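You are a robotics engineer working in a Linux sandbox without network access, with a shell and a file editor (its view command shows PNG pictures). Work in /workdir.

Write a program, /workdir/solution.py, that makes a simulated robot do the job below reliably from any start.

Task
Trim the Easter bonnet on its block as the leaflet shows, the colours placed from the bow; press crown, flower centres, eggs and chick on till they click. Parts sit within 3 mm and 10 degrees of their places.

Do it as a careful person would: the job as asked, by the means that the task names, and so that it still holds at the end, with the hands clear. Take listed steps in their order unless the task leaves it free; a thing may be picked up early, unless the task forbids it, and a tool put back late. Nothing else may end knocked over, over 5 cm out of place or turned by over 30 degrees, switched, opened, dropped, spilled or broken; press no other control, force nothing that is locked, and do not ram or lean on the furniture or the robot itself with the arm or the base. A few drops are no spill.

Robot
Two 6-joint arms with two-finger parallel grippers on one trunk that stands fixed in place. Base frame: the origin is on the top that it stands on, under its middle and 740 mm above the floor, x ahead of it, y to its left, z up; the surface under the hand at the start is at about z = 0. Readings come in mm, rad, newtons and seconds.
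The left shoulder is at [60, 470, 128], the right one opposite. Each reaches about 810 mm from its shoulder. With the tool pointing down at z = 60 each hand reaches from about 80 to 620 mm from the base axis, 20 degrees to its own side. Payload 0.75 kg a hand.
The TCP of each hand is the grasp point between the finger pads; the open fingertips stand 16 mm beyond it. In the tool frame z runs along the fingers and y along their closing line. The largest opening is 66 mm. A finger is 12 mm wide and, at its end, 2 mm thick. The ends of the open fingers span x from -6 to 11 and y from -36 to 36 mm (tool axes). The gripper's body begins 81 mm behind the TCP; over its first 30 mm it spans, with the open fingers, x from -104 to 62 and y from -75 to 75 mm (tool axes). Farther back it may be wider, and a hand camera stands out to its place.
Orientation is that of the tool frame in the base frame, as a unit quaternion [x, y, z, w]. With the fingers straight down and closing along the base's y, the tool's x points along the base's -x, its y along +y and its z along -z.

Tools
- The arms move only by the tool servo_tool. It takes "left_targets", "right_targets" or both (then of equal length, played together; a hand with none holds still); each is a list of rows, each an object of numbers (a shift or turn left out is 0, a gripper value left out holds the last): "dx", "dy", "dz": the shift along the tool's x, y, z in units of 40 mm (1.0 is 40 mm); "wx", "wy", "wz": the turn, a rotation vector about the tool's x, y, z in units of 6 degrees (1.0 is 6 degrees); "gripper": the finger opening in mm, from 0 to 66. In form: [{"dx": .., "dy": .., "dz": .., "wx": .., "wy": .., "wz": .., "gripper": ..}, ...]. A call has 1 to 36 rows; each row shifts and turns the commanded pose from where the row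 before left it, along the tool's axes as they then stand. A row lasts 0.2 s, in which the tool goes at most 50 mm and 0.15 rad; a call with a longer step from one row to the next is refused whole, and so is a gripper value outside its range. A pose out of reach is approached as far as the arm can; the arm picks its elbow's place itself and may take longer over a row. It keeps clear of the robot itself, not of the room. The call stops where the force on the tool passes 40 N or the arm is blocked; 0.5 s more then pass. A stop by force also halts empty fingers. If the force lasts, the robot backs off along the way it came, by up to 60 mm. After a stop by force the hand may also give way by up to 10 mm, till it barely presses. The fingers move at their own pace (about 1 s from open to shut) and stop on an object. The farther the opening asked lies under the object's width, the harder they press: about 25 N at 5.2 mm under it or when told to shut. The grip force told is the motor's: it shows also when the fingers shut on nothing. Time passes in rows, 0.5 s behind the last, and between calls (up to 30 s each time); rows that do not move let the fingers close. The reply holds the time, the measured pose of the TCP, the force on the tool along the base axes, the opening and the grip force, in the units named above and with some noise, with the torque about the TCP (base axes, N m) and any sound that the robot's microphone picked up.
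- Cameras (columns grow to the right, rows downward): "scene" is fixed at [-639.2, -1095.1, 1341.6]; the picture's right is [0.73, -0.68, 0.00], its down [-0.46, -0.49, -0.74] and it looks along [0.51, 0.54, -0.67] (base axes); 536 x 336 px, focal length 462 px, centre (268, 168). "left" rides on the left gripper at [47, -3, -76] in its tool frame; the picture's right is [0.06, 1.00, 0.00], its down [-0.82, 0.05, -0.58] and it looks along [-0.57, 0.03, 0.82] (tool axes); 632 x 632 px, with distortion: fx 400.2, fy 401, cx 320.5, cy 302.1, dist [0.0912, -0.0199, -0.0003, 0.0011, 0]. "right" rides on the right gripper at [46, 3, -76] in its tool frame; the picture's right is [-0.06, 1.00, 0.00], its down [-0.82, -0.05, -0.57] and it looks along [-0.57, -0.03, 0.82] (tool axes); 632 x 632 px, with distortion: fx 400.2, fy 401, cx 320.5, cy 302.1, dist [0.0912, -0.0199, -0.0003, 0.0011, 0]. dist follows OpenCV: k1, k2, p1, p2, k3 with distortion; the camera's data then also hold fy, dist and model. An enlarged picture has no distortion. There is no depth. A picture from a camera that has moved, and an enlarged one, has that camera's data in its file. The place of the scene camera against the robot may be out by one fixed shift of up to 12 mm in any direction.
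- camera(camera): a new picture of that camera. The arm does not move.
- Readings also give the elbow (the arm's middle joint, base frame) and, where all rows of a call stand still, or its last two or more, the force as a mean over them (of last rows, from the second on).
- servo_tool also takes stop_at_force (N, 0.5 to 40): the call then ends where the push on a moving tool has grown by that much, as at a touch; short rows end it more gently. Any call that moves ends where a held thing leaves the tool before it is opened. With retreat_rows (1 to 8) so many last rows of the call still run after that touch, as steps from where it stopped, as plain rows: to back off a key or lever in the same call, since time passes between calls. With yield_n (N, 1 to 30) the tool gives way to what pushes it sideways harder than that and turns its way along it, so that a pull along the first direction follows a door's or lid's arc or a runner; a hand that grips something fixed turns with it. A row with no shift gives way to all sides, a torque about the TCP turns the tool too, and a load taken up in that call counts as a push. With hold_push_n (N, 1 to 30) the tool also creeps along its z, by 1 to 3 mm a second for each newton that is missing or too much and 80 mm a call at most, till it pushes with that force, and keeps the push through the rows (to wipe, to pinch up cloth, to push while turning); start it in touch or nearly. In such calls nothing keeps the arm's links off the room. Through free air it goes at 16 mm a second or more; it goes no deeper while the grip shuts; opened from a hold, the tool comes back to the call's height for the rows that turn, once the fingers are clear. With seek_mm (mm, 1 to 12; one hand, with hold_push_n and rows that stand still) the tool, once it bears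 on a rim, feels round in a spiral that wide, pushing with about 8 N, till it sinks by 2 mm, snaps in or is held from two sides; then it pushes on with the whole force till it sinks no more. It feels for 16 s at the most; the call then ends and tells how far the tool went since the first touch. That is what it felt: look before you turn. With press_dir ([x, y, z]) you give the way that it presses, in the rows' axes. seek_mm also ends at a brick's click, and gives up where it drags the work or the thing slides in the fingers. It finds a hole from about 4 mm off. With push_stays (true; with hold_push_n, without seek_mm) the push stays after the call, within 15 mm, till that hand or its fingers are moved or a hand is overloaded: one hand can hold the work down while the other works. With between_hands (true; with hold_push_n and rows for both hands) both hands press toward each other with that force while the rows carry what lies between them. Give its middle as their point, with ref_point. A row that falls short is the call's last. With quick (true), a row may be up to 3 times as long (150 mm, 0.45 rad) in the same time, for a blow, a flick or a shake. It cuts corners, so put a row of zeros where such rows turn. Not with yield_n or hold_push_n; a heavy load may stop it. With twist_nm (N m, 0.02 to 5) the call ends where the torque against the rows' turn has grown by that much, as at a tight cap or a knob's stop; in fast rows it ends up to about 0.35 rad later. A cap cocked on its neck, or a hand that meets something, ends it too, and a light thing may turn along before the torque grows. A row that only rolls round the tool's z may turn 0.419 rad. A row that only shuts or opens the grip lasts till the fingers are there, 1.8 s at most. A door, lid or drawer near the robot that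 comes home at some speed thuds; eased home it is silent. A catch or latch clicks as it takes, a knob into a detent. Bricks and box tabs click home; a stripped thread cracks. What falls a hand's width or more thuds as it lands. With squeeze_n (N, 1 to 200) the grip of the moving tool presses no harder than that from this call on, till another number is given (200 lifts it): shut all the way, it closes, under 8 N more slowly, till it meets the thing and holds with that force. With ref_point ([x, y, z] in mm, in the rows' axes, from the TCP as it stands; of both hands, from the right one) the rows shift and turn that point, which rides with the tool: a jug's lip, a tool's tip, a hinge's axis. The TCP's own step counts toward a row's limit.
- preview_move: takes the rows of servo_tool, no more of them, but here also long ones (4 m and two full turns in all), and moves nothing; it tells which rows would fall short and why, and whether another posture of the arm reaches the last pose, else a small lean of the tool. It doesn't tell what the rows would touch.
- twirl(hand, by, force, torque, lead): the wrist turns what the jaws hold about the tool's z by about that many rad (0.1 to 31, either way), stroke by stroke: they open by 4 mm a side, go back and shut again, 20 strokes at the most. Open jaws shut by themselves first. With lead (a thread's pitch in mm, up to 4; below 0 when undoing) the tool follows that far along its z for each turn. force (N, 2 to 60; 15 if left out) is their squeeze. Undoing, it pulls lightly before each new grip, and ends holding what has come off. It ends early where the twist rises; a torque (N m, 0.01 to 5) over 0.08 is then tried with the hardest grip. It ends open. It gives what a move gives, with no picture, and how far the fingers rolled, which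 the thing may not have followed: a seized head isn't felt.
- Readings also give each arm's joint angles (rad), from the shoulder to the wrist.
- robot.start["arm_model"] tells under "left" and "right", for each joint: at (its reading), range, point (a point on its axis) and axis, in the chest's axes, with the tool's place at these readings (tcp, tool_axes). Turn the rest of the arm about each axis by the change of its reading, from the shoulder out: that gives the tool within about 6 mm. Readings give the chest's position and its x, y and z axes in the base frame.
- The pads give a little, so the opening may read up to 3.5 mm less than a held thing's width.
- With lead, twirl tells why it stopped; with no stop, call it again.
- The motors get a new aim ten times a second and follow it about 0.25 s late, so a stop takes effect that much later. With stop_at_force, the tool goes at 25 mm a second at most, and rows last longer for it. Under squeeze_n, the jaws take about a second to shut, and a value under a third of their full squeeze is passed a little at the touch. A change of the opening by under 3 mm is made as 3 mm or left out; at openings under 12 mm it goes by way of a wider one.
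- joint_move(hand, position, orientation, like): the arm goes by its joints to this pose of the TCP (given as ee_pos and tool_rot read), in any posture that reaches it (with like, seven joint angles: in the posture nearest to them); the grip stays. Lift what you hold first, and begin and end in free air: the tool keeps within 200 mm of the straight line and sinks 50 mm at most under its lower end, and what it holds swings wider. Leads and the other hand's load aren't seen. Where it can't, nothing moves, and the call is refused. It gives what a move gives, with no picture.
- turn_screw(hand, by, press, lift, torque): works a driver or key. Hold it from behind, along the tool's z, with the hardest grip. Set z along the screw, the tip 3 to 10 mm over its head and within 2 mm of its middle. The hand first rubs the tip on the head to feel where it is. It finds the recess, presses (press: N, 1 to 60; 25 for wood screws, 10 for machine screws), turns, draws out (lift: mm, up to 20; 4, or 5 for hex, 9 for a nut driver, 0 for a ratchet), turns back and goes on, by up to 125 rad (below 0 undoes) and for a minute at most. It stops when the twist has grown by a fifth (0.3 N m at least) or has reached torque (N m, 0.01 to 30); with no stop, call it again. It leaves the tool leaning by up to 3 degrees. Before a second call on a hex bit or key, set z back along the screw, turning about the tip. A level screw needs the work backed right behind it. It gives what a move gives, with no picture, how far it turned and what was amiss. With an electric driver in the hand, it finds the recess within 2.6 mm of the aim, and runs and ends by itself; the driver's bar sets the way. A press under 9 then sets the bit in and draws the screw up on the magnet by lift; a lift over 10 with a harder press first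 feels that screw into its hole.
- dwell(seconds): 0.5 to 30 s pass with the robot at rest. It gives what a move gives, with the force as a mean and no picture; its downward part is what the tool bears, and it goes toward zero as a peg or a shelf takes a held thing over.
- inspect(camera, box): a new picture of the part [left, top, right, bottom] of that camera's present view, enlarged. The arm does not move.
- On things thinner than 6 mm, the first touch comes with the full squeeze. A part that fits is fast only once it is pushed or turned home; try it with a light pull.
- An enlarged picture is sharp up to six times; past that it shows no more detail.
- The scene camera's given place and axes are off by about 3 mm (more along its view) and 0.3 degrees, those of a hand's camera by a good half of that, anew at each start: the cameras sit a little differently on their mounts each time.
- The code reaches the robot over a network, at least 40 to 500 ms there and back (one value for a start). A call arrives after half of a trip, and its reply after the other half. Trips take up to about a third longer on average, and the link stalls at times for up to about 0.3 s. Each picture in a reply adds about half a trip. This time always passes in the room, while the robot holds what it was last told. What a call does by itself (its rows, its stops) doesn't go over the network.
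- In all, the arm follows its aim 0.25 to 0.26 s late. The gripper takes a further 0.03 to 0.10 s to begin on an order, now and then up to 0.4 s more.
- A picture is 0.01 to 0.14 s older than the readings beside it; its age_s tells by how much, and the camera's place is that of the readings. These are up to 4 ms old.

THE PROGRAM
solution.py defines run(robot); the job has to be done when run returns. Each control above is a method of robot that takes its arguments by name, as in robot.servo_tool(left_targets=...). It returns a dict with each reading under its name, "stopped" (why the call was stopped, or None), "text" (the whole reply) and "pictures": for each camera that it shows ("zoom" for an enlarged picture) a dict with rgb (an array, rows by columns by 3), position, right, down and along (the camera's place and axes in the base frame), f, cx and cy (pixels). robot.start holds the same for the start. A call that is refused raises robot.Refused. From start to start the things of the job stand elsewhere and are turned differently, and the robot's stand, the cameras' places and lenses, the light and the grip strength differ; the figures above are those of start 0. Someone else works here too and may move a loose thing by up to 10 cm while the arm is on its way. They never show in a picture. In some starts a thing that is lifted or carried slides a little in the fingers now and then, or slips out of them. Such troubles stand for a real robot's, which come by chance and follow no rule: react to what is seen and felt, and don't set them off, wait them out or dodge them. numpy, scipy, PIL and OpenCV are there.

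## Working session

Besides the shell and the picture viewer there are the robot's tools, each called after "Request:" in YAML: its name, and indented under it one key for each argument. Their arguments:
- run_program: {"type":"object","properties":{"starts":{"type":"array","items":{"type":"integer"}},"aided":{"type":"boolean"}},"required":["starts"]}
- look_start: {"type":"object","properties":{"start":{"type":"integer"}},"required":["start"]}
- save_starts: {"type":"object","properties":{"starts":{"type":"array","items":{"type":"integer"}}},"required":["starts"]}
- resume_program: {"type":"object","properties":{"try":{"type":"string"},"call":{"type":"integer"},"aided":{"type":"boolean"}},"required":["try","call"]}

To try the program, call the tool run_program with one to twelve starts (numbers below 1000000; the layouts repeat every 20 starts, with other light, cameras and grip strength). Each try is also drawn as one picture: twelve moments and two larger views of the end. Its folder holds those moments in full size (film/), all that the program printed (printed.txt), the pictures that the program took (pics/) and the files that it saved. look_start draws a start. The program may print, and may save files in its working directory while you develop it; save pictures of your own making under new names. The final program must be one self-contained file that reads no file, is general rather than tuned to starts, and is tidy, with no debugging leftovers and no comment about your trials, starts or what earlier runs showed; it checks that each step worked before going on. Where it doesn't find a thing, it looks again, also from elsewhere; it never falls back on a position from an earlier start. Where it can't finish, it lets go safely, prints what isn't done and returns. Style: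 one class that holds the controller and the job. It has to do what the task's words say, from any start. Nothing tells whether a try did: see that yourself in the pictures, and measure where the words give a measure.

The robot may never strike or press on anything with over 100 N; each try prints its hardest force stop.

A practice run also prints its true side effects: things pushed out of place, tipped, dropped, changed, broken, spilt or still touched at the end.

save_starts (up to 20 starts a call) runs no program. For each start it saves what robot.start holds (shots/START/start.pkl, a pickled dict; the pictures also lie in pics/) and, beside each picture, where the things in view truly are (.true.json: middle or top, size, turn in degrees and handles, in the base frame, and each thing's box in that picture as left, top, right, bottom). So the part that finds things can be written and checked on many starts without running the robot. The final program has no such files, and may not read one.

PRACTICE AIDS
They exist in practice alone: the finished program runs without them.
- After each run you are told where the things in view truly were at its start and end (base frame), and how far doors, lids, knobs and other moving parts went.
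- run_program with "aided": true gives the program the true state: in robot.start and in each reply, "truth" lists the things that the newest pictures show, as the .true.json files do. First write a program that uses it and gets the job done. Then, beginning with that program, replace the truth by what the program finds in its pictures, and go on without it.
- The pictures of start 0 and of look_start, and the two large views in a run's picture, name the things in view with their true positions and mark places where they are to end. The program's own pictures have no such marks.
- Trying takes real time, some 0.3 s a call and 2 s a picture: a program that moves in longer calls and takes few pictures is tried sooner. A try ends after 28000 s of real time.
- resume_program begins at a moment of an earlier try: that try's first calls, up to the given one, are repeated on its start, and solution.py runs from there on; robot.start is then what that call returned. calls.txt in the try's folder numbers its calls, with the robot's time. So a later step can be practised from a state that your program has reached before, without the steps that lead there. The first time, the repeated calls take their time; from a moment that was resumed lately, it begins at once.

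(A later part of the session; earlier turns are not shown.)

Request:
run_program:
  starts: [8,9,10,11,12,13,14,15,16,17,18,19]
  aided: true

```text
start 8: the program ran to its end; ended at 143 s after 54 calls; force stops 0; side effects: none; picture: runs/043_start8/film.png
truly, at the start (base frame, mm): wooden hat block middle [312.0, 245.0, 34.0], turned -91.0 degrees; bonnet brim middle [330.0, 454.0, 13.0], turned -93.0 degrees; lilac hatband middle [491.0, 397.0, 7.0], turned -178.0 degrees; yarn nest middle [250.0, 622.0, 7.0], turned 163.0 degrees; felt leaf ring middle [242.0, 95.0, 6.0], turned -102.0 degrees; large pink flower middle [378.0, -7.0, 9.0], turned -124.0 degrees; small purple flower middle [397.0, -88.0, 9.0], turned 156.0 degrees; felt leaf ring middle [250.0, -21.0, 6.0], turned -93.0 degrees; large lilac flower middle [304.0, -163.0, 9.0], turned -173.0 degrees; small white flower middle [119.0, 51.0, 9.0], turned -133.0 degrees; felt leaf ring middle [109.0, -83.0, 6.0], turned 54.0 degrees; large purple flower middle [329.0, 109.0, 9.0], turned 92.0 degrees; small pink flower middle [576.0, -123.0, 9.0], turned 71.0 degrees; bonnet crown middle [486.0, 554.0, 26.0], turned 75.0 degrees; felt chick middle [501.0, 630.0, 12.0], turned -90.0 degrees; flower centre middle [522.0, 154.0, 8.0], turned -47.0 degrees
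truly, at the end (base frame, mm): wooden hat block middle [312.0, 245.0, 34.0], turned -91.0 degrees; bonnet brim middle [330.0, 454.0, 13.0], turned -93.0 degrees; lilac hatband middle [491.0, 397.0, 7.0], turned -178.0 degrees; felt leaf ring middle [242.0, 95.0, 6.0], turned -102.0 degrees; large pink flower middle [378.0, -7.0, 9.0], turned -124.0 degrees; small purple flower middle [397.0, -88.0, 9.0], turned 156.0 degrees; felt leaf ring middle [250.0, -21.0, 6.0], turned -93.0 degrees; large lilac flower middle [304.0, -163.0, 9.0], turned -173.0 degrees; small white flower middle [119.0, 51.0, 9.0], turned -133.0 degrees; felt leaf ring middle [109.0, -83.0, 6.0], turned 54.0 degrees; large purple flower middle [329.0, 109.0, 9.0], turned 92.0 degrees; small pink flower middle [576.0, -123.0, 9.0], turned 71.0 degrees; flower centre middle [522.0, 154.0, 8.0], turned -47.0 degrees; blue felt egg middle [258.0, -36.0, 16.0], turned 116.0 degrees; flower centre middle [168.0, 179.0, 8.0], turned 131.0 degrees; orange felt egg middle [425.0, 66.0, 12.0], turned 88.0 degrees
[54 143s r] checkpoint survey
END 21 293 s real 37 s cpu

start 9: the program ran to its end; ended at 161 s after 54 calls; force stops 0; side effects: none; picture: runs/043_start9/film.png
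truly, at the start (base frame, mm): wooden hat block middle [319.0, 23.0, 34.0], turned -96.0 degrees; bonnet brim middle [151.0, 236.0, 13.0], turned 172.0 degrees; lilac hatband middle [321.0, 207.0, 7.0], turned 48.0 degrees; yarn nest middle [426.0, 386.0, 7.0], turned 77.0 degrees; felt leaf ring middle [144.0, 66.0, 6.0], turned -104.0 degrees; large pink flower middle [44.0, -112.0, 9.0], turned -96.0 degrees; small purple flower middle [206.0, -276.0, 9.0], turned 21.0 degrees; felt leaf ring middle [102.0, -30.0, 6.0], turned 88.0 degrees; large lilac flower middle [390.0, -233.0, 9.0], turned -32.0 degrees; small white flower middle [278.0, -256.0, 9.0], turned -132.0 degrees; felt leaf ring middle [234.0, -361.0, 6.0], turned 33.0 degrees; large purple flower middle [358.0, -125.0, 9.0], turned 80.0 degrees; small pink flower middle [336.0, -362.0, 9.0], turned -37.0 degrees; bonnet crown middle [487.0, 83.0, 26.0], turned -83.0 degrees; felt chick middle [376.0, 470.0, 12.0], turned 122.0 degrees; flower centre middle [499.0, 292.0, 8.0], turned -49.0 degrees
truly, at the end (base frame, mm): wooden hat block middle [319.0, 23.0, 34.0], turned -96.0 degrees; bonnet brim middle [151.0, 236.0, 13.0], turned 172.0 degrees; lilac hatband middle [321.0, 207.0, 7.0], turned 48.0 degrees; yarn nest middle [426.0, 386.0, 7.0], turned 77.0 degrees; felt leaf ring middle [144.0, 66.0, 6.0], turned -104.0 degrees; large pink flower middle [44.0, -112.0, 9.0], turned -96.0 degrees; small purple flower middle [206.0, -276.0, 9.0], turned 21.0 degrees; felt leaf ring middle [102.0, -30.0, 6.0], turned 88.0 degrees; large lilac flower middle [390.0, -233.0, 9.0], turned -32.0 degrees; small white flower middle [278.0, -256.0, 9.0], turned -132.0 degrees; felt leaf ring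 middle [234.0, -361.0, 6.0], turned 33.0 degrees; large purple flower middle [358.0, -125.0, 9.0], turned 80.0 degrees; small pink flower middle [336.0, -362.0, 9.0], turned -37.0 degrees; bonnet crown middle [487.0, 83.0, 26.0], turned -83.0 degrees; felt chick middle [376.0, 470.0, 12.0], turned 122.0 degrees; flower centre middle [499.0, 292.0, 8.0], turned -49.0 degrees
[54 161s r] checkpoint survey
END 21 326 s real 40 s cpu

start 10: the program ran to its end; ended at 145 s after 54 calls; force stops 0; side effects: none; picture: runs/043_start10/film.png
truly, at the start (base frame, mm): wooden hat block middle [302.0, 232.0, 34.0], turned -85.0 degrees; bonnet brim middle [242.0, 445.0, 13.0], turned -88.0 degrees; lilac hatband middle [439.0, 558.0, 7.0], turned 172.0 degrees; yarn nest middle [347.0, 622.0, 7.0], turned -145.0 degrees; felt leaf ring middle [251.0, 82.0, 6.0], turned -81.0 degrees; large pink flower middle [568.0, -129.0, 9.0], turned 168.0 degrees; small purple flower middle [249.0, -193.0, 9.0], turned -143.0 degrees; felt leaf ring middle [412.0, 16.0, 6.0], turned 43.0 degrees; large lilac flower middle [142.0, 51.0, 9.0], turned -5.0 degrees; small white flower middle [425.0, 193.0, 9.0], turned -23.0 degrees; felt leaf ring middle [319.0, -79.0, 6.0], turned -92.0 degrees; large purple flower middle [412.0, -81.0, 9.0], turned -77.0 degrees; small pink flower middle [400.0, -168.0, 9.0], turned 36.0 degrees; bonnet crown middle [488.0, 287.0, 26.0], turned 119.0 degrees; flower centre middle [499.0, 198.0, 23.0], turned -91.0 degrees; blue felt egg middle [221.0, -14.0, 12.0], turned -124.0 degrees
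truly, at the end (base frame, mm): wooden hat block middle [302.0, 232.0, 34.0], turned -85.0 degrees; bonnet brim middle [242.0, 445.0, 13.0], turned -88.0 degrees; lilac hatband middle [439.0, 558.0, 7.0], turned 172.0 degrees; yarn nest middle [347.0, 622.0, 7.0], turned -145.0 degrees; felt leaf ring middle [251.0, 82.0, 6.0], turned -81.0 degrees; large pink flower middle [568.0, -129.0, 9.0], turned 168.0 degrees; small purple flower middle [249.0, -193.0, 9.0], turned -143.0 degrees; felt leaf ring middle [412.0, 16.0, 6.0], turned 43.0 degrees; large lilac flower middle [142.0, 51.0, 9.0], turned -5.0 degrees; small white flower middle [425.0, 193.0, 9.0], turned -23.0 degrees; felt leaf ring middle [319.0, -79.0, 6.0], turned -92.0 degrees; large purple flower middle [412.0, -81.0, 9.0], turned -77.0 degrees; small pink flower middle [400.0, -168.0, 9.0], turned 36.0 degrees; bonnet crown middle [488.0, 287.0, 26.0], turned 119.0 degrees; felt chick middle [441.0, 643.0, 12.0], turned -159.0 degrees; flower centre middle [499.0, 198.0, 23.0], turned -91.0 degrees
[54 144s r] checkpoint survey
END 21 276 s real 36 s cpu

start 11: the program ran to its end; ended at 137 s after 54 calls; force stops 0; side effects: none; picture: runs/043_start11/film.png
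truly, at the start (base frame, mm): wooden hat block middle [326.0, 161.0, 34.0], turned -78.0 degrees; bonnet brim middle [278.0, 387.0, 13.0], turned 106.0 degrees; lilac hatband middle [468.0, 339.0, 7.0], turned -83.0 degrees; yarn nest middle [454.0, 430.0, 7.0], turned -106.0 degrees; felt leaf ring middle [251.0, -5.0, 6.0], turned -95.0 degrees; large pink flower middle [325.0, -214.0, 9.0], turned 152.0 degrees; small purple flower middle [543.0, -270.0, 9.0], turned -13.0 degrees; felt leaf ring middle [256.0, -106.0, 6.0], turned -102.0 degrees; large lilac flower middle [460.0, -253.0, 9.0], turned 108.0 degrees; small white flower middle [169.0, 143.0, 9.0], turned -172.0 degrees; felt leaf ring middle [123.0, -227.0, 6.0], turned 52.0 degrees; large purple flower middle [340.0, -20.0, 9.0], turned -58.0 degrees; small pink flower middle [95.0, 103.0, 9.0], turned 111.0 degrees; bonnet crown middle [471.0, 208.0, 26.0], turned -108.0 degrees; felt chick middle [474.0, 499.0, 12.0], turned -84.0 degrees; flower centre middle [491.0, 137.0, 8.0], turned 29.0 degrees
truly, at the end (base frame, mm): wooden hat block middle [326.0, 161.0, 34.0], turned -78.0 degrees; bonnet brim middle [278.0, 387.0, 13.0], turned 106.0 degrees; lilac hatband middle [468.0, 339.0, 7.0], turned -83.0 degrees; yarn nest middle [454.0, 430.0, 7.0], turned -106.0 degrees; felt leaf ring middle [251.0, -5.0, 6.0], turned -95.0 degrees; large pink flower middle [325.0, -214.0, 9.0], turned 152.0 degrees; small purple flower middle [543.0, -270.0, 9.0], turned -13.0 degrees; felt leaf ring middle [256.0, -106.0, 6.0], turned -102.0 degrees; large lilac flower middle [460.0, -253.0, 9.0], turned 108.0 degrees; small white flower middle [169.0, 143.0, 9.0], turned -172.0 degrees; felt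 leaf ring middle [123.0, -227.0, 6.0], turned 52.0 degrees; large purple flower middle [340.0, -20.0, 9.0], turned -58.0 degrees; small pink flower middle [95.0, 103.0, 9.0], turned 111.0 degrees; bonnet crown middle [471.0, 208.0, 26.0], turned -108.0 degrees; flower centre middle [491.0, 137.0, 8.0], turned 29.0 degrees; blue felt egg middle [245.0, -165.0, 12.0], turned 112.0 degrees
[54 137s r] checkpoint survey
END 21 317 s real 41 s cpu

start 12: the program ran to its end; ended at 149 s after 54 calls; force stops 0; side effects: none; picture: runs/043_start12/film.png
truly, at the start (base frame, mm): wooden hat block middle [294.0, 90.0, 34.0], turned -90.0 degrees; bonnet brim middle [257.0, 284.0, 13.0], turned -92.0 degrees; lilac hatband middle [434.0, 192.0, 7.0], turned 64.0 degrees; yarn nest middle [420.0, 369.0, 7.0], turned -42.0 degrees; felt leaf ring middle [135.0, -44.0, 6.0], turned -111.0 degrees; large pink flower middle [272.0, -43.0, 9.0], turned -93.0 degrees; small purple flower middle [418.0, -343.0, 9.0], turned 4.0 degrees; felt leaf ring middle [203.0, -138.0, 6.0], turned -73.0 degrees; large lilac flower middle [40.0, -263.0, 9.0], turned -89.0 degrees; small white flower middle [-16.0, -102.0, 9.0], turned -118.0 degrees; felt leaf ring middle [215.0, -276.0, 6.0], turned -56.0 degrees; large purple flower middle [151.0, 95.0, 9.0], turned 63.0 degrees; small pink flower middle [435.0, -245.0, 9.0], turned -159.0 degrees; bonnet crown middle [263.0, 449.0, 26.0], turned -109.0 degrees; felt chick middle [362.0, 463.0, 12.0], turned -146.0 degrees; flower centre middle [487.0, 54.0, 8.0], turned 4.0 degrees
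truly, at the end (base frame, mm): wooden hat block middle [294.0, 90.0, 34.0], turned -90.0 degrees; bonnet brim middle [257.0, 284.0, 13.0], turned -92.0 degrees; lilac hatband middle [434.0, 192.0, 7.0], turned 64.0 degrees; yarn nest middle [420.0, 369.0, 7.0], turned -42.0 degrees; felt leaf ring middle [135.0, -44.0, 6.0], turned -111.0 degrees; large pink flower middle [272.0, -43.0, 9.0], turned -93.0 degrees; small purple flower middle [418.0, -343.0, 9.0], turned 4.0 degrees; felt leaf ring middle [203.0, -138.0, 6.0], turned -73.0 degrees; large lilac flower middle [40.0, -263.0, 9.0], turned -89.0 degrees; small white flower middle [-16.0, -102.0, 9.0], turned -118.0 degrees; felt leaf ring middle [215.0, -276.0, 6.0], turned -56.0 degrees; large purple flower middle [151.0, 95.0, 9.0], turned 63.0 degrees; small pink flower middle [435.0, -245.0, 9.0], turned -159.0 degrees; bonnet crown middle [263.0, 449.0, 26.0], turned -109.0 degrees; felt chick middle [362.0, 463.0, 12.0], turned -146.0 degrees; flower centre middle [487.0, 54.0, 8.0], turned 4.0 degrees
[54 149s r] checkpoint survey
END 21 327 s real 42 s cpu

start 13: the program ran to its end; ended at 140 s after 54 calls; force stops 0; side effects: none; picture: runs/043_start13/film.png
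truly, at the start (base frame, mm): wooden hat block middle [301.0, 47.0, 34.0], turned -85.0 degrees; bonnet brim middle [241.0, 282.0, 13.0], turned -115.0 degrees; lilac hatband middle [488.0, 205.0, 7.0], turned -81.0 degrees; yarn nest middle [419.0, 309.0, 7.0], turned -63.0 degrees; felt leaf ring middle [343.0, -140.0, 6.0], turned -82.0 degrees; large pink flower middle [118.0, -146.0, 9.0], turned 91.0 degrees; small purple flower middle [424.0, -250.0, 9.0], turned -141.0 degrees; felt leaf ring middle [245.0, -209.0, 6.0], turned -68.0 degrees; large lilac flower middle [349.0, -281.0, 9.0], turned -67.0 degrees; small white flower middle [130.0, -44.0, 9.0], turned -16.0 degrees; felt leaf ring middle [141.0, -304.0, 6.0], turned -47.0 degrees; large purple flower middle [132.0, 42.0, 9.0], turned 38.0 degrees; small pink flower middle [423.0, -179.0, 9.0], turned -34.0 degrees; bonnet crown middle [430.0, 111.0, 26.0], turned -91.0 degrees; felt chick middle [447.0, 389.0, 12.0], turned 75.0 degrees; flower centre middle [504.0, 52.0, 8.0], turned 119.0 degrees
truly, at the end (base frame, mm): wooden hat block middle [301.0, 47.0, 34.0], turned -85.0 degrees; bonnet brim middle [241.0, 282.0, 13.0], turned -115.0 degrees; lilac hatband middle [488.0, 205.0, 7.0], turned -81.0 degrees; yarn nest middle [419.0, 309.0, 7.0], turned -63.0 degrees; felt leaf ring middle [343.0, -140.0, 6.0], turned -82.0 degrees; large pink flower middle [118.0, -146.0, 9.0], turned 91.0 degrees; small purple flower middle [424.0, -250.0, 9.0], turned -141.0 degrees; felt leaf ring middle [245.0, -209.0, 6.0], turned -68.0 degrees; large lilac flower middle [349.0, -281.0, 9.0], turned -67.0 degrees; small white flower middle [130.0, -44.0, 9.0], turned -16.0 degrees; felt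 leaf ring middle [141.0, -304.0, 6.0], turned -47.0 degrees; large purple flower middle [132.0, 42.0, 9.0], turned 38.0 degrees; small pink flower middle [423.0, -179.0, 9.0], turned -34.0 degrees; bonnet crown middle [430.0, 111.0, 26.0], turned -91.0 degrees; felt chick middle [447.0, 389.0, 12.0], turned 75.0 degrees; flower centre middle [504.0, 52.0, 8.0], turned 119.0 degrees
[54 140s r] checkpoint survey
END 21 295 s real 38 s cpu

start 14: the program ran to its end; ended at 141 s after 54 calls; force stops 0; side effects: none; picture: runs/043_start14/film.png
truly, at the start (base frame, mm): wooden hat block middle [345.0, 129.0, 34.0], turned -91.0 degrees; bonnet brim middle [247.0, 333.0, 13.0], turned -84.0 degrees; lilac hatband middle [434.0, 305.0, 7.0], turned -66.0 degrees; yarn nest middle [425.0, 471.0, 7.0], turned -19.0 degrees; felt leaf ring middle [167.0, 90.0, 6.0], turned 102.0 degrees; large pink flower middle [326.0, -135.0, 9.0], turned -67.0 degrees; small purple flower middle [407.0, -205.0, 9.0], turned -76.0 degrees; felt leaf ring middle [191.0, -74.0, 6.0], turned 171.0 degrees; large lilac flower middle [408.0, -135.0, 9.0], turned 17.0 degrees; small white flower middle [81.0, 68.0, 9.0], turned 41.0 degrees; felt leaf ring middle [59.0, -112.0, 6.0], turned -97.0 degrees; large purple flower middle [279.0, -2.0, 9.0], turned -19.0 degrees; small pink flower middle [171.0, -171.0, 9.0], turned -27.0 degrees; bonnet crown middle [482.0, 170.0, 26.0], turned -77.0 degrees; felt chick middle [435.0, 369.0, 12.0], turned -128.0 degrees; flower centre middle [389.0, -67.0, 8.0], turned 57.0 degrees
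truly, at the end (base frame, mm): wooden hat block middle [345.0, 129.0, 34.0], turned -91.0 degrees; bonnet brim middle [247.0, 333.0, 13.0], turned -84.0 degrees; lilac hatband middle [434.0, 305.0, 7.0], turned -66.0 degrees; yarn nest middle [425.0, 471.0, 7.0], turned -19.0 degrees; felt leaf ring middle [167.0, 90.0, 6.0], turned 102.0 degrees; large pink flower middle [326.0, -135.0, 9.0], turned -67.0 degrees; small purple flower middle [407.0, -205.0, 9.0], turned -76.0 degrees; felt leaf ring middle [191.0, -74.0, 6.0], turned 171.0 degrees; large lilac flower middle [408.0, -135.0, 9.0], turned 17.0 degrees; small white flower middle [81.0, 68.0, 9.0], turned 41.0 degrees; felt leaf ring middle [59.0, -112.0, 6.0], turned -97.0 degrees; large purple flower middle [279.0, -2.0, 9.0], turned -19.0 degrees; small pink flower middle [171.0, -171.0, 9.0], turned -27.0 degrees; bonnet crown middle [482.0, 170.0, 26.0], turned -77.0 degrees; felt chick middle [435.0, 369.0, 12.0], turned -128.0 degrees; flower centre middle [389.0, -67.0, 8.0], turned 57.0 degrees
[54 141s r] checkpoint survey
END 20 299 s real 41 s cpu

start 15: the program ran to its end; ended at 138 s after 54 calls; force stops 0; side effects: none; picture: runs/043_start15/film.png
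truly, at the start (base frame, mm): wooden hat block middle [354.0, 43.0, 34.0], turned -93.0 degrees; bonnet brim middle [233.0, 258.0, 13.0], turned 179.0 degrees; lilac hatband middle [486.0, 251.0, 7.0], turned -79.0 degrees; yarn nest middle [357.0, 412.0, 7.0], turned -81.0 degrees; felt leaf ring middle [194.0, -32.0, 6.0], turned -117.0 degrees; large pink flower middle [343.0, -235.0, 9.0], turned -94.0 degrees; small purple flower middle [353.0, -80.0, 9.0], turned -126.0 degrees; felt leaf ring middle [245.0, -201.0, 6.0], turned -88.0 degrees; large lilac flower middle [374.0, -350.0, 9.0], turned 98.0 degrees; small white flower middle [121.0, -29.0, 9.0], turned -165.0 degrees; felt leaf ring middle [92.0, -198.0, 6.0], turned -179.0 degrees; large purple flower middle [422.0, -193.0, 9.0], turned 125.0 degrees; small pink flower middle [466.0, -374.0, 9.0], turned -147.0 degrees; bonnet crown middle [491.0, 93.0, 26.0], turned 16.0 degrees; felt chick middle [391.0, 297.0, 12.0], turned 167.0 degrees; flower centre middle [416.0, -119.0, 8.0], turned 32.0 degrees
truly, at the end (base frame, mm): wooden hat block middle [354.0, 43.0, 34.0], turned -93.0 degrees; bonnet brim middle [233.0, 258.0, 13.0], turned 179.0 degrees; lilac hatband middle [486.0, 251.0, 7.0], turned -79.0 degrees; felt leaf ring middle [194.0, -32.0, 6.0], turned -117.0 degrees; large pink flower middle [343.0, -235.0, 9.0], turned -94.0 degrees; small purple flower middle [353.0, -80.0, 9.0], turned -126.0 degrees; felt leaf ring middle [245.0, -201.0, 6.0], turned -88.0 degrees; large lilac flower middle [374.0, -350.0, 9.0], turned 98.0 degrees; small white flower middle [121.0, -29.0, 9.0], turned -165.0 degrees; felt leaf ring middle [92.0, -198.0, 6.0], turned -179.0 degrees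; large purple flower middle [422.0, -193.0, 9.0], turned 125.0 degrees; small pink flower middle [466.0, -374.0, 9.0], turned -147.0 degrees; bonnet crown middle [491.0, 93.0, 26.0], turned 16.0 degrees; felt chick middle [391.0, 297.0, 12.0], turned 167.0 degrees; flower centre middle [416.0, -119.0, 8.0], turned 32.0 degrees; blue felt egg middle [276.0, -351.0, 12.0], turned 174.0 degrees
[54 138s r] checkpoint survey
END 20 267 s real 39 s cpu

start 16: the program ran to its end; ended at 153 s after 54 calls; force stops 0; side effects: none; picture: runs/043_start16/film.png
truly, at the start (base frame, mm): wooden hat block middle [329.0, 236.0, 34.0], turned -96.0 degrees; bonnet brim middle [281.0, 443.0, 13.0], turned -94.0 degrees; lilac hatband middle [466.0, 391.0, 7.0], turned -90.0 degrees; yarn nest middle [434.0, 547.0, 7.0], turned 65.0 degrees; felt leaf ring middle [131.0, -18.0, 6.0], turned 110.0 degrees; large pink flower middle [316.0, 10.0, 9.0], turned -76.0 degrees; small purple flower middle [410.0, -34.0, 9.0], turned -51.0 degrees; felt leaf ring middle [77.0, 162.0, 6.0], turned 125.0 degrees; large lilac flower middle [340.0, -67.0, 9.0], turned -75.0 degrees; small white flower middle [379.0, 113.0, 9.0], turned -172.0 degrees; felt leaf ring middle [165.0, -130.0, 6.0], turned 64.0 degrees; large purple flower middle [295.0, 102.0, 9.0], turned -74.0 degrees; small pink flower middle [192.0, 119.0, 9.0], turned -65.0 degrees; bonnet crown middle [470.0, 294.0, 26.0], turned -91.0 degrees; felt chick middle [303.0, 603.0, 12.0], turned -110.0 degrees; flower centre middle [509.0, 509.0, 8.0], turned 77.0 degrees
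truly, at the end (base frame, mm): wooden hat block middle [329.0, 236.0, 34.0], turned -96.0 degrees; bonnet brim middle [281.0, 443.0, 13.0], turned -94.0 degrees; lilac hatband middle [466.0, 391.0, 7.0], turned -90.0 degrees; felt leaf ring middle [131.0, -18.0, 6.0], turned 110.0 degrees; large pink flower middle [316.0, 10.0, 9.0], turned -76.0 degrees; small purple flower middle [410.0, -34.0, 9.0], turned -51.0 degrees; felt leaf ring middle [77.0, 162.0, 6.0], turned 125.0 degrees; large lilac flower middle [340.0, -67.0, 9.0], turned -75.0 degrees; small white flower middle [379.0, 113.0, 9.0], turned -172.0 degrees; felt leaf ring middle [165.0, -130.0, 6.0], turned 64.0 degrees; large purple flower middle [295.0, 102.0, 9.0], turned -74.0 degrees; small pink flower middle [192.0, 119.0, 9.0], turned -65.0 degrees; bonnet crown middle [470.0, 294.0, 26.0], turned -91.0 degrees; felt chick middle [303.0, 603.0, 12.0], turned -110.0 degrees; blue felt egg middle [476.0, 59.0, 22.0], turned 172.0 degrees; flower centre middle [426.0, 357.0, 8.0], turned 102.0 degrees
[54 153s r] checkpoint survey
END 21 343 s real 44 s cpu

start 17: the program ran to its end; ended at 152 s after 54 calls; force stops 0; side effects: none; picture: runs/043_start17/film.png
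truly, at the start (base frame, mm): wooden hat block middle [321.0, 341.0, 34.0], turned -84.0 degrees; bonnet brim middle [323.0, 538.0, 13.0], turned -90.0 degrees; lilac hatband middle [484.0, 558.0, 7.0], turned 95.0 degrees; yarn nest middle [385.0, 753.0, 7.0], turned -152.0 degrees; felt leaf ring middle [155.0, 247.0, 6.0], turned -74.0 degrees; small purple flower middle [463.0, -53.0, 9.0], turned -157.0 degrees; felt leaf ring middle [225.0, 155.0, 6.0], turned -85.0 degrees; large lilac flower middle [384.0, -20.0, 9.0], turned -9.0 degrees; small white flower middle [423.0, 184.0, 9.0], turned -81.0 degrees; felt leaf ring middle [166.0, 15.0, 6.0], turned -19.0 degrees; large purple flower middle [332.0, 168.0, 9.0], turned -76.0 degrees; small pink flower middle [308.0, 48.0, 9.0], turned -154.0 degrees; bonnet crown middle [479.0, 409.0, 26.0], turned -79.0 degrees; felt chick middle [482.0, 677.0, 12.0], turned 24.0 degrees; blue felt egg middle [167.0, 14.0, 15.0], turned 170.0 degrees; flower centre middle [538.0, -28.0, 8.0], turned 100.0 degrees
truly, at the end (base frame, mm): wooden hat block middle [321.0, 341.0, 34.0], turned -84.0 degrees; bonnet brim middle [323.0, 538.0, 13.0], turned -90.0 degrees; lilac hatband middle [484.0, 558.0, 7.0], turned 95.0 degrees; yarn nest middle [385.0, 753.0, 7.0], turned -152.0 degrees; felt leaf ring middle [155.0, 247.0, 6.0], turned -74.0 degrees; small purple flower middle [463.0, -53.0, 9.0], turned -157.0 degrees; felt leaf ring middle [225.0, 155.0, 6.0], turned -85.0 degrees; large lilac flower middle [384.0, -20.0, 9.0], turned -9.0 degrees; small white flower middle [423.0, 184.0, 9.0], turned -81.0 degrees; felt leaf ring middle [166.0, 15.0, 6.0], turned -19.0 degrees; large purple flower middle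 [332.0, 168.0, 9.0], turned -76.0 degrees; small pink flower middle [308.0, 48.0, 9.0], turned -154.0 degrees; bonnet crown middle [479.0, 409.0, 26.0], turned -79.0 degrees; felt chick middle [482.0, 677.0, 12.0], turned 24.0 degrees; blue felt egg middle [167.0, 14.0, 15.0], turned 170.0 degrees; flower centre middle [538.0, -28.0, 8.0], turned 100.0 degrees
[54 151s r] checkpoint survey
END 21 304 s real 39 s cpu

start 18: the program ran to its end; ended at 165 s after 54 calls; force stops 0; side effects: none; picture: runs/043_start18/film.png
truly, at the start (base frame, mm): wooden hat block middle [314.0, 238.0, 34.0], turned -99.0 degrees; bonnet brim middle [307.0, 466.0, 13.0], turned -95.0 degrees; lilac hatband middle [484.0, 522.0, 7.0], turned -105.0 degrees; yarn nest middle [439.0, 609.0, 7.0], turned -178.0 degrees; felt leaf ring middle [245.0, 77.0, 6.0], turned -83.0 degrees; large pink flower middle [365.0, -64.0, 9.0], turned -107.0 degrees; small purple flower middle [173.0, -7.0, 9.0], turned -152.0 degrees; felt leaf ring middle [239.0, -189.0, 6.0], turned -179.0 degrees; large lilac flower middle [382.0, -141.0, 9.0], turned -165.0 degrees; small white flower middle [114.0, 133.0, 9.0], turned 16.0 degrees; felt leaf ring middle [160.0, -78.0, 6.0], turned 102.0 degrees; large purple flower middle [345.0, 98.0, 9.0], turned -40.0 degrees; small pink flower middle [363.0, 23.0, 9.0], turned -171.0 degrees; bonnet crown middle [466.0, 285.0, 26.0], turned 154.0 degrees; felt chick middle [391.0, 680.0, 12.0], turned 12.0 degrees; flower centre middle [484.0, 398.0, 8.0], turned -147.0 degrees
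truly, at the end (base frame, mm): wooden hat block middle [314.0, 238.0, 34.0], turned -99.0 degrees; bonnet brim middle [307.0, 466.0, 13.0], turned -95.0 degrees; lilac hatband middle [484.0, 522.0, 7.0], turned -105.0 degrees; yarn nest middle [439.0, 609.0, 7.0], turned -178.0 degrees; felt leaf ring middle [245.0, 77.0, 6.0], turned -83.0 degrees; large pink flower middle [365.0, -64.0, 9.0], turned -107.0 degrees; small purple flower middle [173.0, -7.0, 9.0], turned -152.0 degrees; felt leaf ring middle [239.0, -189.0, 6.0], turned -179.0 degrees; large lilac flower middle [382.0, -141.0, 9.0], turned -165.0 degrees; small white flower middle [114.0, 133.0, 9.0], turned 16.0 degrees; felt leaf ring middle [160.0, -78.0, 6.0], turned 102.0 degrees; large purple flower middle [345.0, 98.0, 9.0], turned -40.0 degrees; small pink flower middle [363.0, 23.0, 9.0], turned -171.0 degrees; bonnet crown middle [466.0, 285.0, 26.0], turned 154.0 degrees; felt chick middle [391.0, 680.0, 12.0], turned 12.0 degrees; blue felt egg middle [256.0, 9.0, 12.0], turned -159.0 degrees
[54 165s r] checkpoint survey
END 21 338 s real 43 s cpu

start 19: the program ran to its end; ended at 139 s after 54 calls; force stops 0; side effects: none; picture: runs/043_start19/film.png
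truly, at the start (base frame, mm): wooden hat block middle [333.0, -16.0, 34.0], turned -81.0 degrees; bonnet brim middle [218.0, 228.0, 13.0], turned 5.0 degrees; lilac hatband middle [483.0, 159.0, 7.0], turned -91.0 degrees; yarn nest middle [394.0, 301.0, 7.0], turned -82.0 degrees; felt leaf ring middle [182.0, -58.0, 6.0], turned -89.0 degrees; large pink flower middle [109.0, -155.0, 9.0], turned 96.0 degrees; small purple flower middle [399.0, -254.0, 9.0], turned 54.0 degrees; felt leaf ring middle [254.0, -227.0, 6.0], turned 174.0 degrees; large lilac flower middle [322.0, -382.0, 9.0], turned 99.0 degrees; small white flower middle [340.0, -168.0, 9.0], turned -61.0 degrees; felt leaf ring middle [181.0, -333.0, 6.0], turned 147.0 degrees; large purple flower middle [475.0, -427.0, 9.0], turned -34.0 degrees; small pink flower middle [479.0, -351.0, 9.0], turned -26.0 degrees; bonnet crown middle [399.0, 135.0, 26.0], turned -79.0 degrees; felt chick middle [417.0, 209.0, 12.0], turned -48.0 degrees; flower centre middle [322.0, -223.0, 8.0], turned 21.0 degrees
truly, at the end (base frame, mm): wooden hat block middle [333.0, -16.0, 34.0], turned -81.0 degrees; bonnet brim middle [218.0, 228.0, 13.0], turned 5.0 degrees; lilac hatband middle [483.0, 159.0, 7.0], turned -91.0 degrees; yarn nest middle [394.0, 301.0, 7.0], turned -82.0 degrees; felt leaf ring middle [182.0, -58.0, 6.0], turned -89.0 degrees; large pink flower middle [109.0, -155.0, 9.0], turned 96.0 degrees; small purple flower middle [399.0, -254.0, 9.0], turned 54.0 degrees; felt leaf ring middle [254.0, -227.0, 6.0], turned 174.0 degrees; large lilac flower middle [322.0, -382.0, 9.0], turned 99.0 degrees; small white flower middle [340.0, -168.0, 9.0], turned -61.0 degrees; felt leaf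 ring middle [181.0, -333.0, 6.0], turned 147.0 degrees; large purple flower middle [475.0, -427.0, 9.0], turned -34.0 degrees; small pink flower middle [479.0, -351.0, 9.0], turned -26.0 degrees; bonnet crown middle [399.0, 135.0, 26.0], turned -79.0 degrees; felt chick middle [417.0, 209.0, 12.0], turned -48.0 degrees; flower centre middle [322.0, -223.0, 8.0], turned 21.0 degrees
[54 139s r] checkpoint survey
END 21 298 s real 42 s cpu
```

Request:
run_program:
  starts: [0,1,2,3,4,5,6,7]
  aided: true

```text
start 0: the program ran to its end; ended at 134 s after 54 calls; force stops 0; side effects: none; picture: runs/044_start0/film.png
truly, at the start (base frame, mm): wooden hat block middle [253.0, -26.0, 34.0], turned -89.0 degrees; bonnet brim middle [215.0, 233.0, 13.0], turned -125.0 degrees; lilac hatband middle [407.0, 190.0, 7.0], turned 14.0 degrees; yarn nest middle [429.0, 322.0, 7.0], turned -105.0 degrees; felt leaf ring middle [224.0, -180.0, 6.0], turned 130.0 degrees; large pink flower middle [371.0, -324.0, 9.0], turned 22.0 degrees; small purple flower middle [451.0, -403.0, 9.0], turned 106.0 degrees; felt leaf ring middle [225.0, -437.0, 6.0], turned -174.0 degrees; large lilac flower middle [290.0, -322.0, 9.0], turned -64.0 degrees; small white flower middle [-4.0, -188.0, 9.0], turned 127.0 degrees; felt leaf ring middle [204.0, -331.0, 6.0], turned -59.0 degrees; large purple flower middle [373.0, -243.0, 9.0], turned 76.0 degrees; small pink flower middle [1.0, -298.0, 9.0], turned 127.0 degrees; bonnet crown middle [428.0, 85.0, 26.0], turned -80.0 degrees; felt chick middle [378.0, 415.0, 12.0], turned -18.0 degrees; blue felt egg middle [219.0, -118.0, 12.0], turned 70.0 degrees
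truly, at the end (base frame, mm): wooden hat block middle [253.0, -26.0, 34.0], turned -89.0 degrees; bonnet brim middle [215.0, 233.0, 13.0], turned -125.0 degrees; lilac hatband middle [407.0, 190.0, 7.0], turned 14.0 degrees; yarn nest middle [429.0, 322.0, 7.0], turned -105.0 degrees; felt leaf ring middle [224.0, -180.0, 6.0], turned 130.0 degrees; large pink flower middle [371.0, -324.0, 9.0], turned 22.0 degrees; small purple flower middle [451.0, -403.0, 9.0], turned 106.0 degrees; felt leaf ring middle [225.0, -437.0, 6.0], turned -174.0 degrees; large lilac flower middle [290.0, -322.0, 9.0], turned -64.0 degrees; small white flower middle [-4.0, -188.0, 9.0], turned 127.0 degrees; large purple flower middle [373.0, -243.0, 9.0], turned 76.0 degrees; small pink flower middle [1.0, -298.0, 9.0], turned 127.0 degrees; bonnet crown middle [428.0, 85.0, 26.0], turned -80.0 degrees; felt chick middle [378.0, 415.0, 12.0], turned -18.0 degrees; blue felt egg middle [219.0, -118.0, 12.0], turned 70.0 degrees; flower centre middle [356.0, -182.0, 8.0], turned -20.0 degrees
[54 134s r] checkpoint survey
END 21 211 s real 37 s cpu

start 1: the program ran to its end; ended at 135 s after 54 calls; force stops 0; side effects: none; picture: runs/044_start1/film.png
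truly, at the start (base frame, mm): wooden hat block middle [333.0, 22.0, 34.0], turned -109.0 degrees; bonnet brim middle [273.0, 273.0, 13.0], turned 158.0 degrees; lilac hatband middle [484.0, 201.0, 7.0], turned 101.0 degrees; yarn nest middle [496.0, 314.0, 7.0], turned 171.0 degrees; felt leaf ring middle [232.0, -133.0, 6.0], turned -94.0 degrees; large pink flower middle [404.0, -320.0, 9.0], turned -6.0 degrees; small purple flower middle [444.0, -392.0, 9.0], turned 35.0 degrees; felt leaf ring middle [215.0, -341.0, 6.0], turned -99.0 degrees; large lilac flower middle [292.0, -342.0, 9.0], turned 165.0 degrees; small white flower middle [154.0, -62.0, 9.0], turned -121.0 degrees; felt leaf ring middle [141.0, -223.0, 6.0], turned 149.0 degrees; large purple flower middle [307.0, -158.0, 9.0], turned -5.0 degrees; small pink flower middle [283.0, -244.0, 9.0], turned -179.0 degrees; bonnet crown middle [480.0, 63.0, 26.0], turned -98.0 degrees; felt chick middle [480.0, 393.0, 12.0], turned 7.0 degrees; flower centre middle [419.0, 244.0, 8.0], turned -168.0 degrees
truly, at the end (base frame, mm): wooden hat block middle [333.0, 22.0, 34.0], turned -109.0 degrees; bonnet brim middle [273.0, 273.0, 13.0], turned 158.0 degrees; lilac hatband middle [484.0, 201.0, 7.0], turned 101.0 degrees; yarn nest middle [496.0, 314.0, 7.0], turned 171.0 degrees; felt leaf ring middle [232.0, -133.0, 6.0], turned -94.0 degrees; large pink flower middle [404.0, -320.0, 9.0], turned -6.0 degrees; small purple flower middle [444.0, -392.0, 9.0], turned 35.0 degrees; felt leaf ring middle [215.0, -341.0, 6.0], turned -99.0 degrees; large lilac flower middle [292.0, -342.0, 9.0], turned 165.0 degrees; small white flower middle [154.0, -62.0, 9.0], turned -121.0 degrees; felt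 leaf ring middle [141.0, -223.0, 6.0], turned 149.0 degrees; large purple flower middle [307.0, -158.0, 9.0], turned -5.0 degrees; small pink flower middle [283.0, -244.0, 9.0], turned -179.0 degrees; bonnet crown middle [480.0, 63.0, 26.0], turned -98.0 degrees; felt chick middle [480.0, 393.0, 12.0], turned 7.0 degrees; flower centre middle [419.0, 244.0, 8.0], turned -168.0 degrees
[54 135s r] checkpoint survey
END 21 194 s real 37 s cpu

start 2: the program ran to its end; ended at 143 s after 54 calls; force stops 0; side effects: none; picture: runs/044_start2/film.png
truly, at the start (base frame, mm): wooden hat block middle [339.0, 68.0, 34.0], turned -103.0 degrees; bonnet brim middle [220.0, 348.0, 13.0], turned -92.0 degrees; lilac hatband middle [449.0, 230.0, 7.0], turned -31.0 degrees; yarn nest middle [391.0, 452.0, 7.0], turned -59.0 degrees; felt leaf ring middle [194.0, -85.0, 6.0], turned -80.0 degrees; large pink flower middle [424.0, -306.0, 9.0], turned 20.0 degrees; small purple flower middle [193.0, -156.0, 9.0], turned 179.0 degrees; felt leaf ring middle [101.0, -153.0, 6.0], turned 127.0 degrees; large lilac flower middle [335.0, -261.0, 9.0], turned -73.0 degrees; small white flower middle [155.0, -344.0, 9.0], turned -75.0 degrees; felt leaf ring middle [248.0, -300.0, 6.0], turned -57.0 degrees; large purple flower middle [173.0, 29.0, 9.0], turned -15.0 degrees; small pink flower middle [346.0, -130.0, 9.0], turned -29.0 degrees; bonnet crown middle [492.0, 399.0, 26.0], turned 147.0 degrees; felt chick middle [431.0, 306.0, 12.0], turned -84.0 degrees; flower centre middle [296.0, -178.0, 8.0], turned 33.0 degrees
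truly, at the end (base frame, mm): wooden hat block middle [339.0, 68.0, 34.0], turned -103.0 degrees; bonnet brim middle [220.0, 348.0, 13.0], turned -92.0 degrees; lilac hatband middle [449.0, 230.0, 7.0], turned -31.0 degrees; yarn nest middle [391.0, 452.0, 7.0], turned -59.0 degrees; felt leaf ring middle [194.0, -85.0, 6.0], turned -80.0 degrees; large pink flower middle [424.0, -306.0, 9.0], turned 20.0 degrees; small purple flower middle [193.0, -156.0, 9.0], turned 179.0 degrees; felt leaf ring middle [101.0, -153.0, 6.0], turned 127.0 degrees; large lilac flower middle [335.0, -261.0, 9.0], turned -73.0 degrees; small white flower middle [155.0, -344.0, 9.0], turned -75.0 degrees; felt leaf ring middle [248.0, -300.0, 6.0], turned -57.0 degrees; large purple flower middle [173.0, 29.0, 9.0], turned -15.0 degrees; small pink flower middle [346.0, -130.0, 9.0], turned -29.0 degrees; bonnet crown middle [492.0, 399.0, 26.0], turned 147.0 degrees; felt chick middle [431.0, 306.0, 12.0], turned -84.0 degrees; flower centre middle [296.0, -178.0, 8.0], turned 33.0 degrees
[54 143s r] checkpoint survey
END 21 208 s real 38 s cpu

start 3: the program ran to its end; ended at 137 s after 54 calls; force stops 0; side effects: none; picture: runs/044_start3/film.png
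truly, at the start (base frame, mm): wooden hat block middle [326.0, 140.0, 34.0], turned -95.0 degrees; bonnet brim middle [302.0, 361.0, 13.0], turned -106.0 degrees; lilac hatband middle [476.0, 275.0, 7.0], turned -80.0 degrees; yarn nest middle [483.0, 442.0, 7.0], turned 112.0 degrees; felt leaf ring middle [251.0, -21.0, 6.0], turned -84.0 degrees; large pink flower middle [377.0, -107.0, 9.0], turned -100.0 degrees; small purple flower middle [88.0, -86.0, 9.0], turned -65.0 degrees; felt leaf ring middle [105.0, 16.0, 6.0], turned -175.0 degrees; large lilac flower middle [352.0, -190.0, 9.0], turned 0.0 degrees; small white flower middle [417.0, -10.0, 9.0], turned 131.0 degrees; felt leaf ring middle [244.0, -231.0, 6.0], turned -159.0 degrees; large purple flower middle [335.0, -27.0, 9.0], turned -42.0 degrees; small pink flower middle [155.0, -67.0, 9.0], turned -74.0 degrees; bonnet crown middle [462.0, 188.0, 26.0], turned -80.0 degrees; felt chick middle [421.0, 554.0, 12.0], turned 96.0 degrees; flower centre middle [487.0, 349.0, 8.0], turned 132.0 degrees
truly, at the end (base frame, mm): wooden hat block middle [326.0, 140.0, 34.0], turned -95.0 degrees; bonnet brim middle [302.0, 361.0, 13.0], turned -106.0 degrees; lilac hatband middle [476.0, 275.0, 7.0], turned -80.0 degrees; felt leaf ring middle [251.0, -21.0, 6.0], turned -84.0 degrees; large pink flower middle [377.0, -107.0, 9.0], turned -100.0 degrees; small purple flower middle [88.0, -86.0, 9.0], turned -65.0 degrees; felt leaf ring middle [105.0, 16.0, 6.0], turned -175.0 degrees; large lilac flower middle [352.0, -190.0, 9.0], turned 0.0 degrees; small white flower middle [417.0, -10.0, 9.0], turned 131.0 degrees; felt leaf ring middle [244.0, -231.0, 6.0], turned -159.0 degrees; large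 purple flower middle [335.0, -27.0, 9.0], turned -42.0 degrees; small pink flower middle [155.0, -67.0, 9.0], turned -74.0 degrees; bonnet crown middle [462.0, 188.0, 26.0], turned -80.0 degrees; felt chick middle [421.0, 554.0, 12.0], turned 96.0 degrees; blue felt egg middle [278.0, -138.0, 12.0], turned -103.0 degrees; flower centre middle [434.0, 258.0, 8.0], turned -155.0 degrees
[54 137s r] checkpoint survey
END 21 211 s real 40 s cpu

start 4: the program ran to its end; ended at 144 s after 54 calls; force stops 0; side effects: none; picture: runs/044_start4/film.png
truly, at the start (base frame, mm): wooden hat block middle [332.0, 36.0, 34.0], turned -90.0 degrees; bonnet brim middle [200.0, 257.0, 13.0], turned -99.0 degrees; lilac hatband middle [484.0, 205.0, 7.0], turned 79.0 degrees; yarn nest middle [377.0, 357.0, 7.0], turned 118.0 degrees; felt leaf ring middle [331.0, -113.0, 6.0], turned -102.0 degrees; large pink flower middle [63.0, -131.0, 9.0], turned -43.0 degrees; small purple flower middle [285.0, -260.0, 9.0], turned -68.0 degrees; felt leaf ring middle [212.0, -219.0, 6.0], turned -93.0 degrees; large lilac flower middle [190.0, -38.0, 9.0], turned -82.0 degrees; small white flower middle [398.0, -329.0, 9.0], turned 76.0 degrees; felt leaf ring middle [124.0, -332.0, 6.0], turned 143.0 degrees; large purple flower middle [354.0, -215.0, 9.0], turned 102.0 degrees; small pink flower middle [410.0, -137.0, 9.0], turned -87.0 degrees; bonnet crown middle [469.0, 93.0, 26.0], turned -100.0 degrees; felt chick middle [375.0, 176.0, 12.0], turned -3.0 degrees; blue felt egg middle [296.0, -345.0, 12.0], turned 63.0 degrees
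truly, at the end (base frame, mm): wooden hat block middle [332.0, 36.0, 34.0], turned -90.0 degrees; bonnet brim middle [200.0, 257.0, 13.0], turned -99.0 degrees; lilac hatband middle [484.0, 205.0, 7.0], turned 79.0 degrees; yarn nest middle [377.0, 357.0, 7.0], turned 118.0 degrees; felt leaf ring middle [331.0, -113.0, 6.0], turned -102.0 degrees; large pink flower middle [63.0, -131.0, 9.0], turned -43.0 degrees; small purple flower middle [285.0, -260.0, 9.0], turned -68.0 degrees; felt leaf ring middle [212.0, -219.0, 6.0], turned -93.0 degrees; large lilac flower middle [190.0, -38.0, 9.0], turned -82.0 degrees; small white flower middle [398.0, -329.0, 9.0], turned 76.0 degrees; felt leaf ring middle [124.0, -332.0, 6.0], turned 143.0 degrees; large purple flower middle [354.0, -215.0, 9.0], turned 102.0 degrees; small pink flower middle [410.0, -137.0, 9.0], turned -87.0 degrees; bonnet crown middle [469.0, 93.0, 26.0], turned -100.0 degrees; felt chick middle [375.0, 176.0, 12.0], turned -3.0 degrees; flower centre middle [524.0, -98.0, 8.0], turned 6.0 degrees
[54 144s r] checkpoint survey
END 21 201 s real 37 s cpu

start 5: the program ran to its end; ended at 137 s after 54 calls; force stops 0; side effects: none; picture: runs/044_start5/film.png
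truly, at the start (base frame, mm): wooden hat block middle [326.0, 137.0, 34.0], turned -91.0 degrees; bonnet brim middle [318.0, 331.0, 13.0], turned -89.0 degrees; lilac hatband middle [499.0, 308.0, 7.0], turned -87.0 degrees; yarn nest middle [477.0, 383.0, 7.0], turned -7.0 degrees; felt leaf ring middle [247.0, -21.0, 6.0], turned -92.0 degrees; large pink flower middle [190.0, -278.0, 9.0], turned 78.0 degrees; small purple flower middle [327.0, -263.0, 9.0], turned 88.0 degrees; felt leaf ring middle [115.0, -38.0, 6.0], turned -55.0 degrees; large lilac flower middle [111.0, 87.0, 9.0], turned -179.0 degrees; small white flower middle [340.0, -163.0, 9.0], turned 163.0 degrees; felt leaf ring middle [253.0, -178.0, 6.0], turned -56.0 degrees; large purple flower middle [356.0, 3.0, 9.0], turned 4.0 degrees; small pink flower middle [357.0, -65.0, 9.0], turned 16.0 degrees; bonnet crown middle [474.0, 211.0, 26.0], turned -78.0 degrees; felt chick middle [339.0, 482.0, 12.0], turned 99.0 degrees; flower centre middle [419.0, -187.0, 8.0], turned -96.0 degrees
truly, at the end (base frame, mm): wooden hat block middle [326.0, 137.0, 34.0], turned -91.0 degrees; bonnet brim middle [318.0, 331.0, 13.0], turned -89.0 degrees; lilac hatband middle [499.0, 308.0, 7.0], turned -87.0 degrees; yarn nest middle [477.0, 383.0, 7.0], turned -7.0 degrees; felt leaf ring middle [247.0, -21.0, 6.0], turned -92.0 degrees; large pink flower middle [190.0, -278.0, 9.0], turned 78.0 degrees; small purple flower middle [327.0, -263.0, 9.0], turned 88.0 degrees; felt leaf ring middle [115.0, -38.0, 6.0], turned -55.0 degrees; large lilac flower middle [111.0, 87.0, 9.0], turned -179.0 degrees; small white flower middle [340.0, -163.0, 9.0], turned 163.0 degrees; felt leaf ring middle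 [253.0, -178.0, 6.0], turned -56.0 degrees; large purple flower middle [356.0, 3.0, 9.0], turned 4.0 degrees; small pink flower middle [357.0, -65.0, 9.0], turned 16.0 degrees; bonnet crown middle [474.0, 211.0, 26.0], turned -78.0 degrees; felt chick middle [339.0, 482.0, 12.0], turned 99.0 degrees; flower centre middle [419.0, -187.0, 8.0], turned -96.0 degrees
[54 137s r] checkpoint survey
END 21 206 s real 37 s cpu

start 6: the program ran to its end; ended at 137 s after 54 calls; force stops 0; side effects: none; picture: runs/044_start6/film.png
truly, at the start (base frame, mm): wooden hat block middle [349.0, 139.0, 34.0], turned -91.0 degrees; bonnet brim middle [287.0, 353.0, 13.0], turned -82.0 degrees; lilac hatband middle [465.0, 303.0, 7.0], turned -100.0 degrees; yarn nest middle [463.0, 429.0, 7.0], turned -148.0 degrees; felt leaf ring middle [107.0, -204.0, 6.0], turned 101.0 degrees; large pink flower middle [275.0, -89.0, 9.0], turned -86.0 degrees; small purple flower middle [352.0, -124.0, 9.0], turned -12.0 degrees; felt leaf ring middle [184.0, -49.0, 6.0], turned 91.0 degrees; large lilac flower middle [197.0, -145.0, 9.0], turned -41.0 degrees; small white flower middle [425.0, 17.0, 9.0], turned -60.0 degrees; felt leaf ring middle [214.0, 72.0, 6.0], turned -89.0 degrees; large purple flower middle [340.0, -8.0, 9.0], turned -47.0 degrees; small pink flower middle [423.0, -81.0, 9.0], turned 56.0 degrees; bonnet crown middle [487.0, 210.0, 26.0], turned -91.0 degrees; felt chick middle [358.0, 551.0, 12.0], turned -15.0 degrees; flower centre middle [482.0, -3.0, 18.0], turned 111.0 degrees
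truly, at the end (base frame, mm): wooden hat block middle [349.0, 139.0, 34.0], turned -91.0 degrees; bonnet brim middle [287.0, 353.0, 13.0], turned -82.0 degrees; lilac hatband middle [465.0, 303.0, 7.0], turned -100.0 degrees; yarn nest middle [463.0, 429.0, 7.0], turned -148.0 degrees; felt leaf ring middle [107.0, -204.0, 6.0], turned 101.0 degrees; large pink flower middle [275.0, -89.0, 9.0], turned -86.0 degrees; small purple flower middle [352.0, -124.0, 9.0], turned -12.0 degrees; felt leaf ring middle [184.0, -49.0, 6.0], turned 91.0 degrees; large lilac flower middle [197.0, -145.0, 9.0], turned -41.0 degrees; small white flower middle [425.0, 17.0, 9.0], turned -60.0 degrees; felt leaf ring middle [214.0, 72.0, 6.0], turned -89.0 degrees; large purple flower middle [340.0, -8.0, 9.0], turned -47.0 degrees; small pink flower middle [423.0, -81.0, 9.0], turned 56.0 degrees; bonnet crown middle [487.0, 210.0, 26.0], turned -91.0 degrees; felt chick middle [358.0, 551.0, 12.0], turned -15.0 degrees; flower centre middle [482.0, -3.0, 18.0], turned 111.0 degrees
[54 137s r] checkpoint survey
END 21 209 s real 40 s cpu

start 7: the program ran to its end; ended at 152 s after 54 calls; force stops 0; side effects: none; picture: runs/044_start7/film.png
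truly, at the start (base frame, mm): wooden hat block middle [314.0, 230.0, 34.0], turned -83.0 degrees; bonnet brim middle [323.0, 438.0, 13.0], turned -90.0 degrees; lilac hatband middle [470.0, 384.0, 7.0], turned -81.0 degrees; yarn nest middle [480.0, 549.0, 7.0], turned 39.0 degrees; felt leaf ring middle [114.0, 221.0, 6.0], turned 14.0 degrees; large pink flower middle [264.0, 3.0, 9.0], turned 0.0 degrees; small purple flower middle [483.0, -136.0, 9.0], turned 30.0 degrees; felt leaf ring middle [391.0, -82.0, 6.0], turned 10.0 degrees; large lilac flower middle [260.0, -109.0, 9.0], turned -164.0 degrees; small white flower middle [173.0, 325.0, 9.0], turned -93.0 degrees; felt leaf ring middle [169.0, -37.0, 6.0], turned -67.0 degrees; large purple flower middle [341.0, 54.0, 9.0], turned -53.0 degrees; small pink flower middle [137.0, 62.0, 9.0], turned -26.0 degrees; bonnet crown middle [473.0, 292.0, 26.0], turned -62.0 degrees; felt chick middle [245.0, 610.0, 12.0], turned 42.0 degrees; flower centre middle [481.0, 394.0, 11.0], turned -160.0 degrees
truly, at the end (base frame, mm): wooden hat block middle [314.0, 230.0, 34.0], turned -83.0 degrees; bonnet brim middle [323.0, 438.0, 13.0], turned -90.0 degrees; lilac hatband middle [470.0, 384.0, 7.0], turned -81.0 degrees; yarn nest middle [480.0, 549.0, 7.0], turned 39.0 degrees; felt leaf ring middle [114.0, 221.0, 6.0], turned 14.0 degrees; large pink flower middle [264.0, 3.0, 9.0], turned 0.0 degrees; small purple flower middle [483.0, -136.0, 9.0], turned 30.0 degrees; felt leaf ring middle [391.0, -82.0, 6.0], turned 10.0 degrees; large lilac flower middle [260.0, -109.0, 9.0], turned -164.0 degrees; small white flower middle [173.0, 325.0, 9.0], turned -93.0 degrees; felt leaf ring middle [169.0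, -37.0, 6.0], turned -67.0 degrees; large purple flower middle [341.0, 54.0, 9.0], turned -53.0 degrees; small pink flower middle [137.0, 62.0, 9.0], turned -26.0 degrees; bonnet crown middle [473.0, 292.0, 26.0], turned -62.0 degrees; felt chick middle [245.0, 610.0, 12.0], turned 42.0 degrees; blue felt egg middle [372.0, -168.0, 12.0], turned -69.0 degrees
[54 152s r] checkpoint survey
END 21 218 s real 42 s cpu
```

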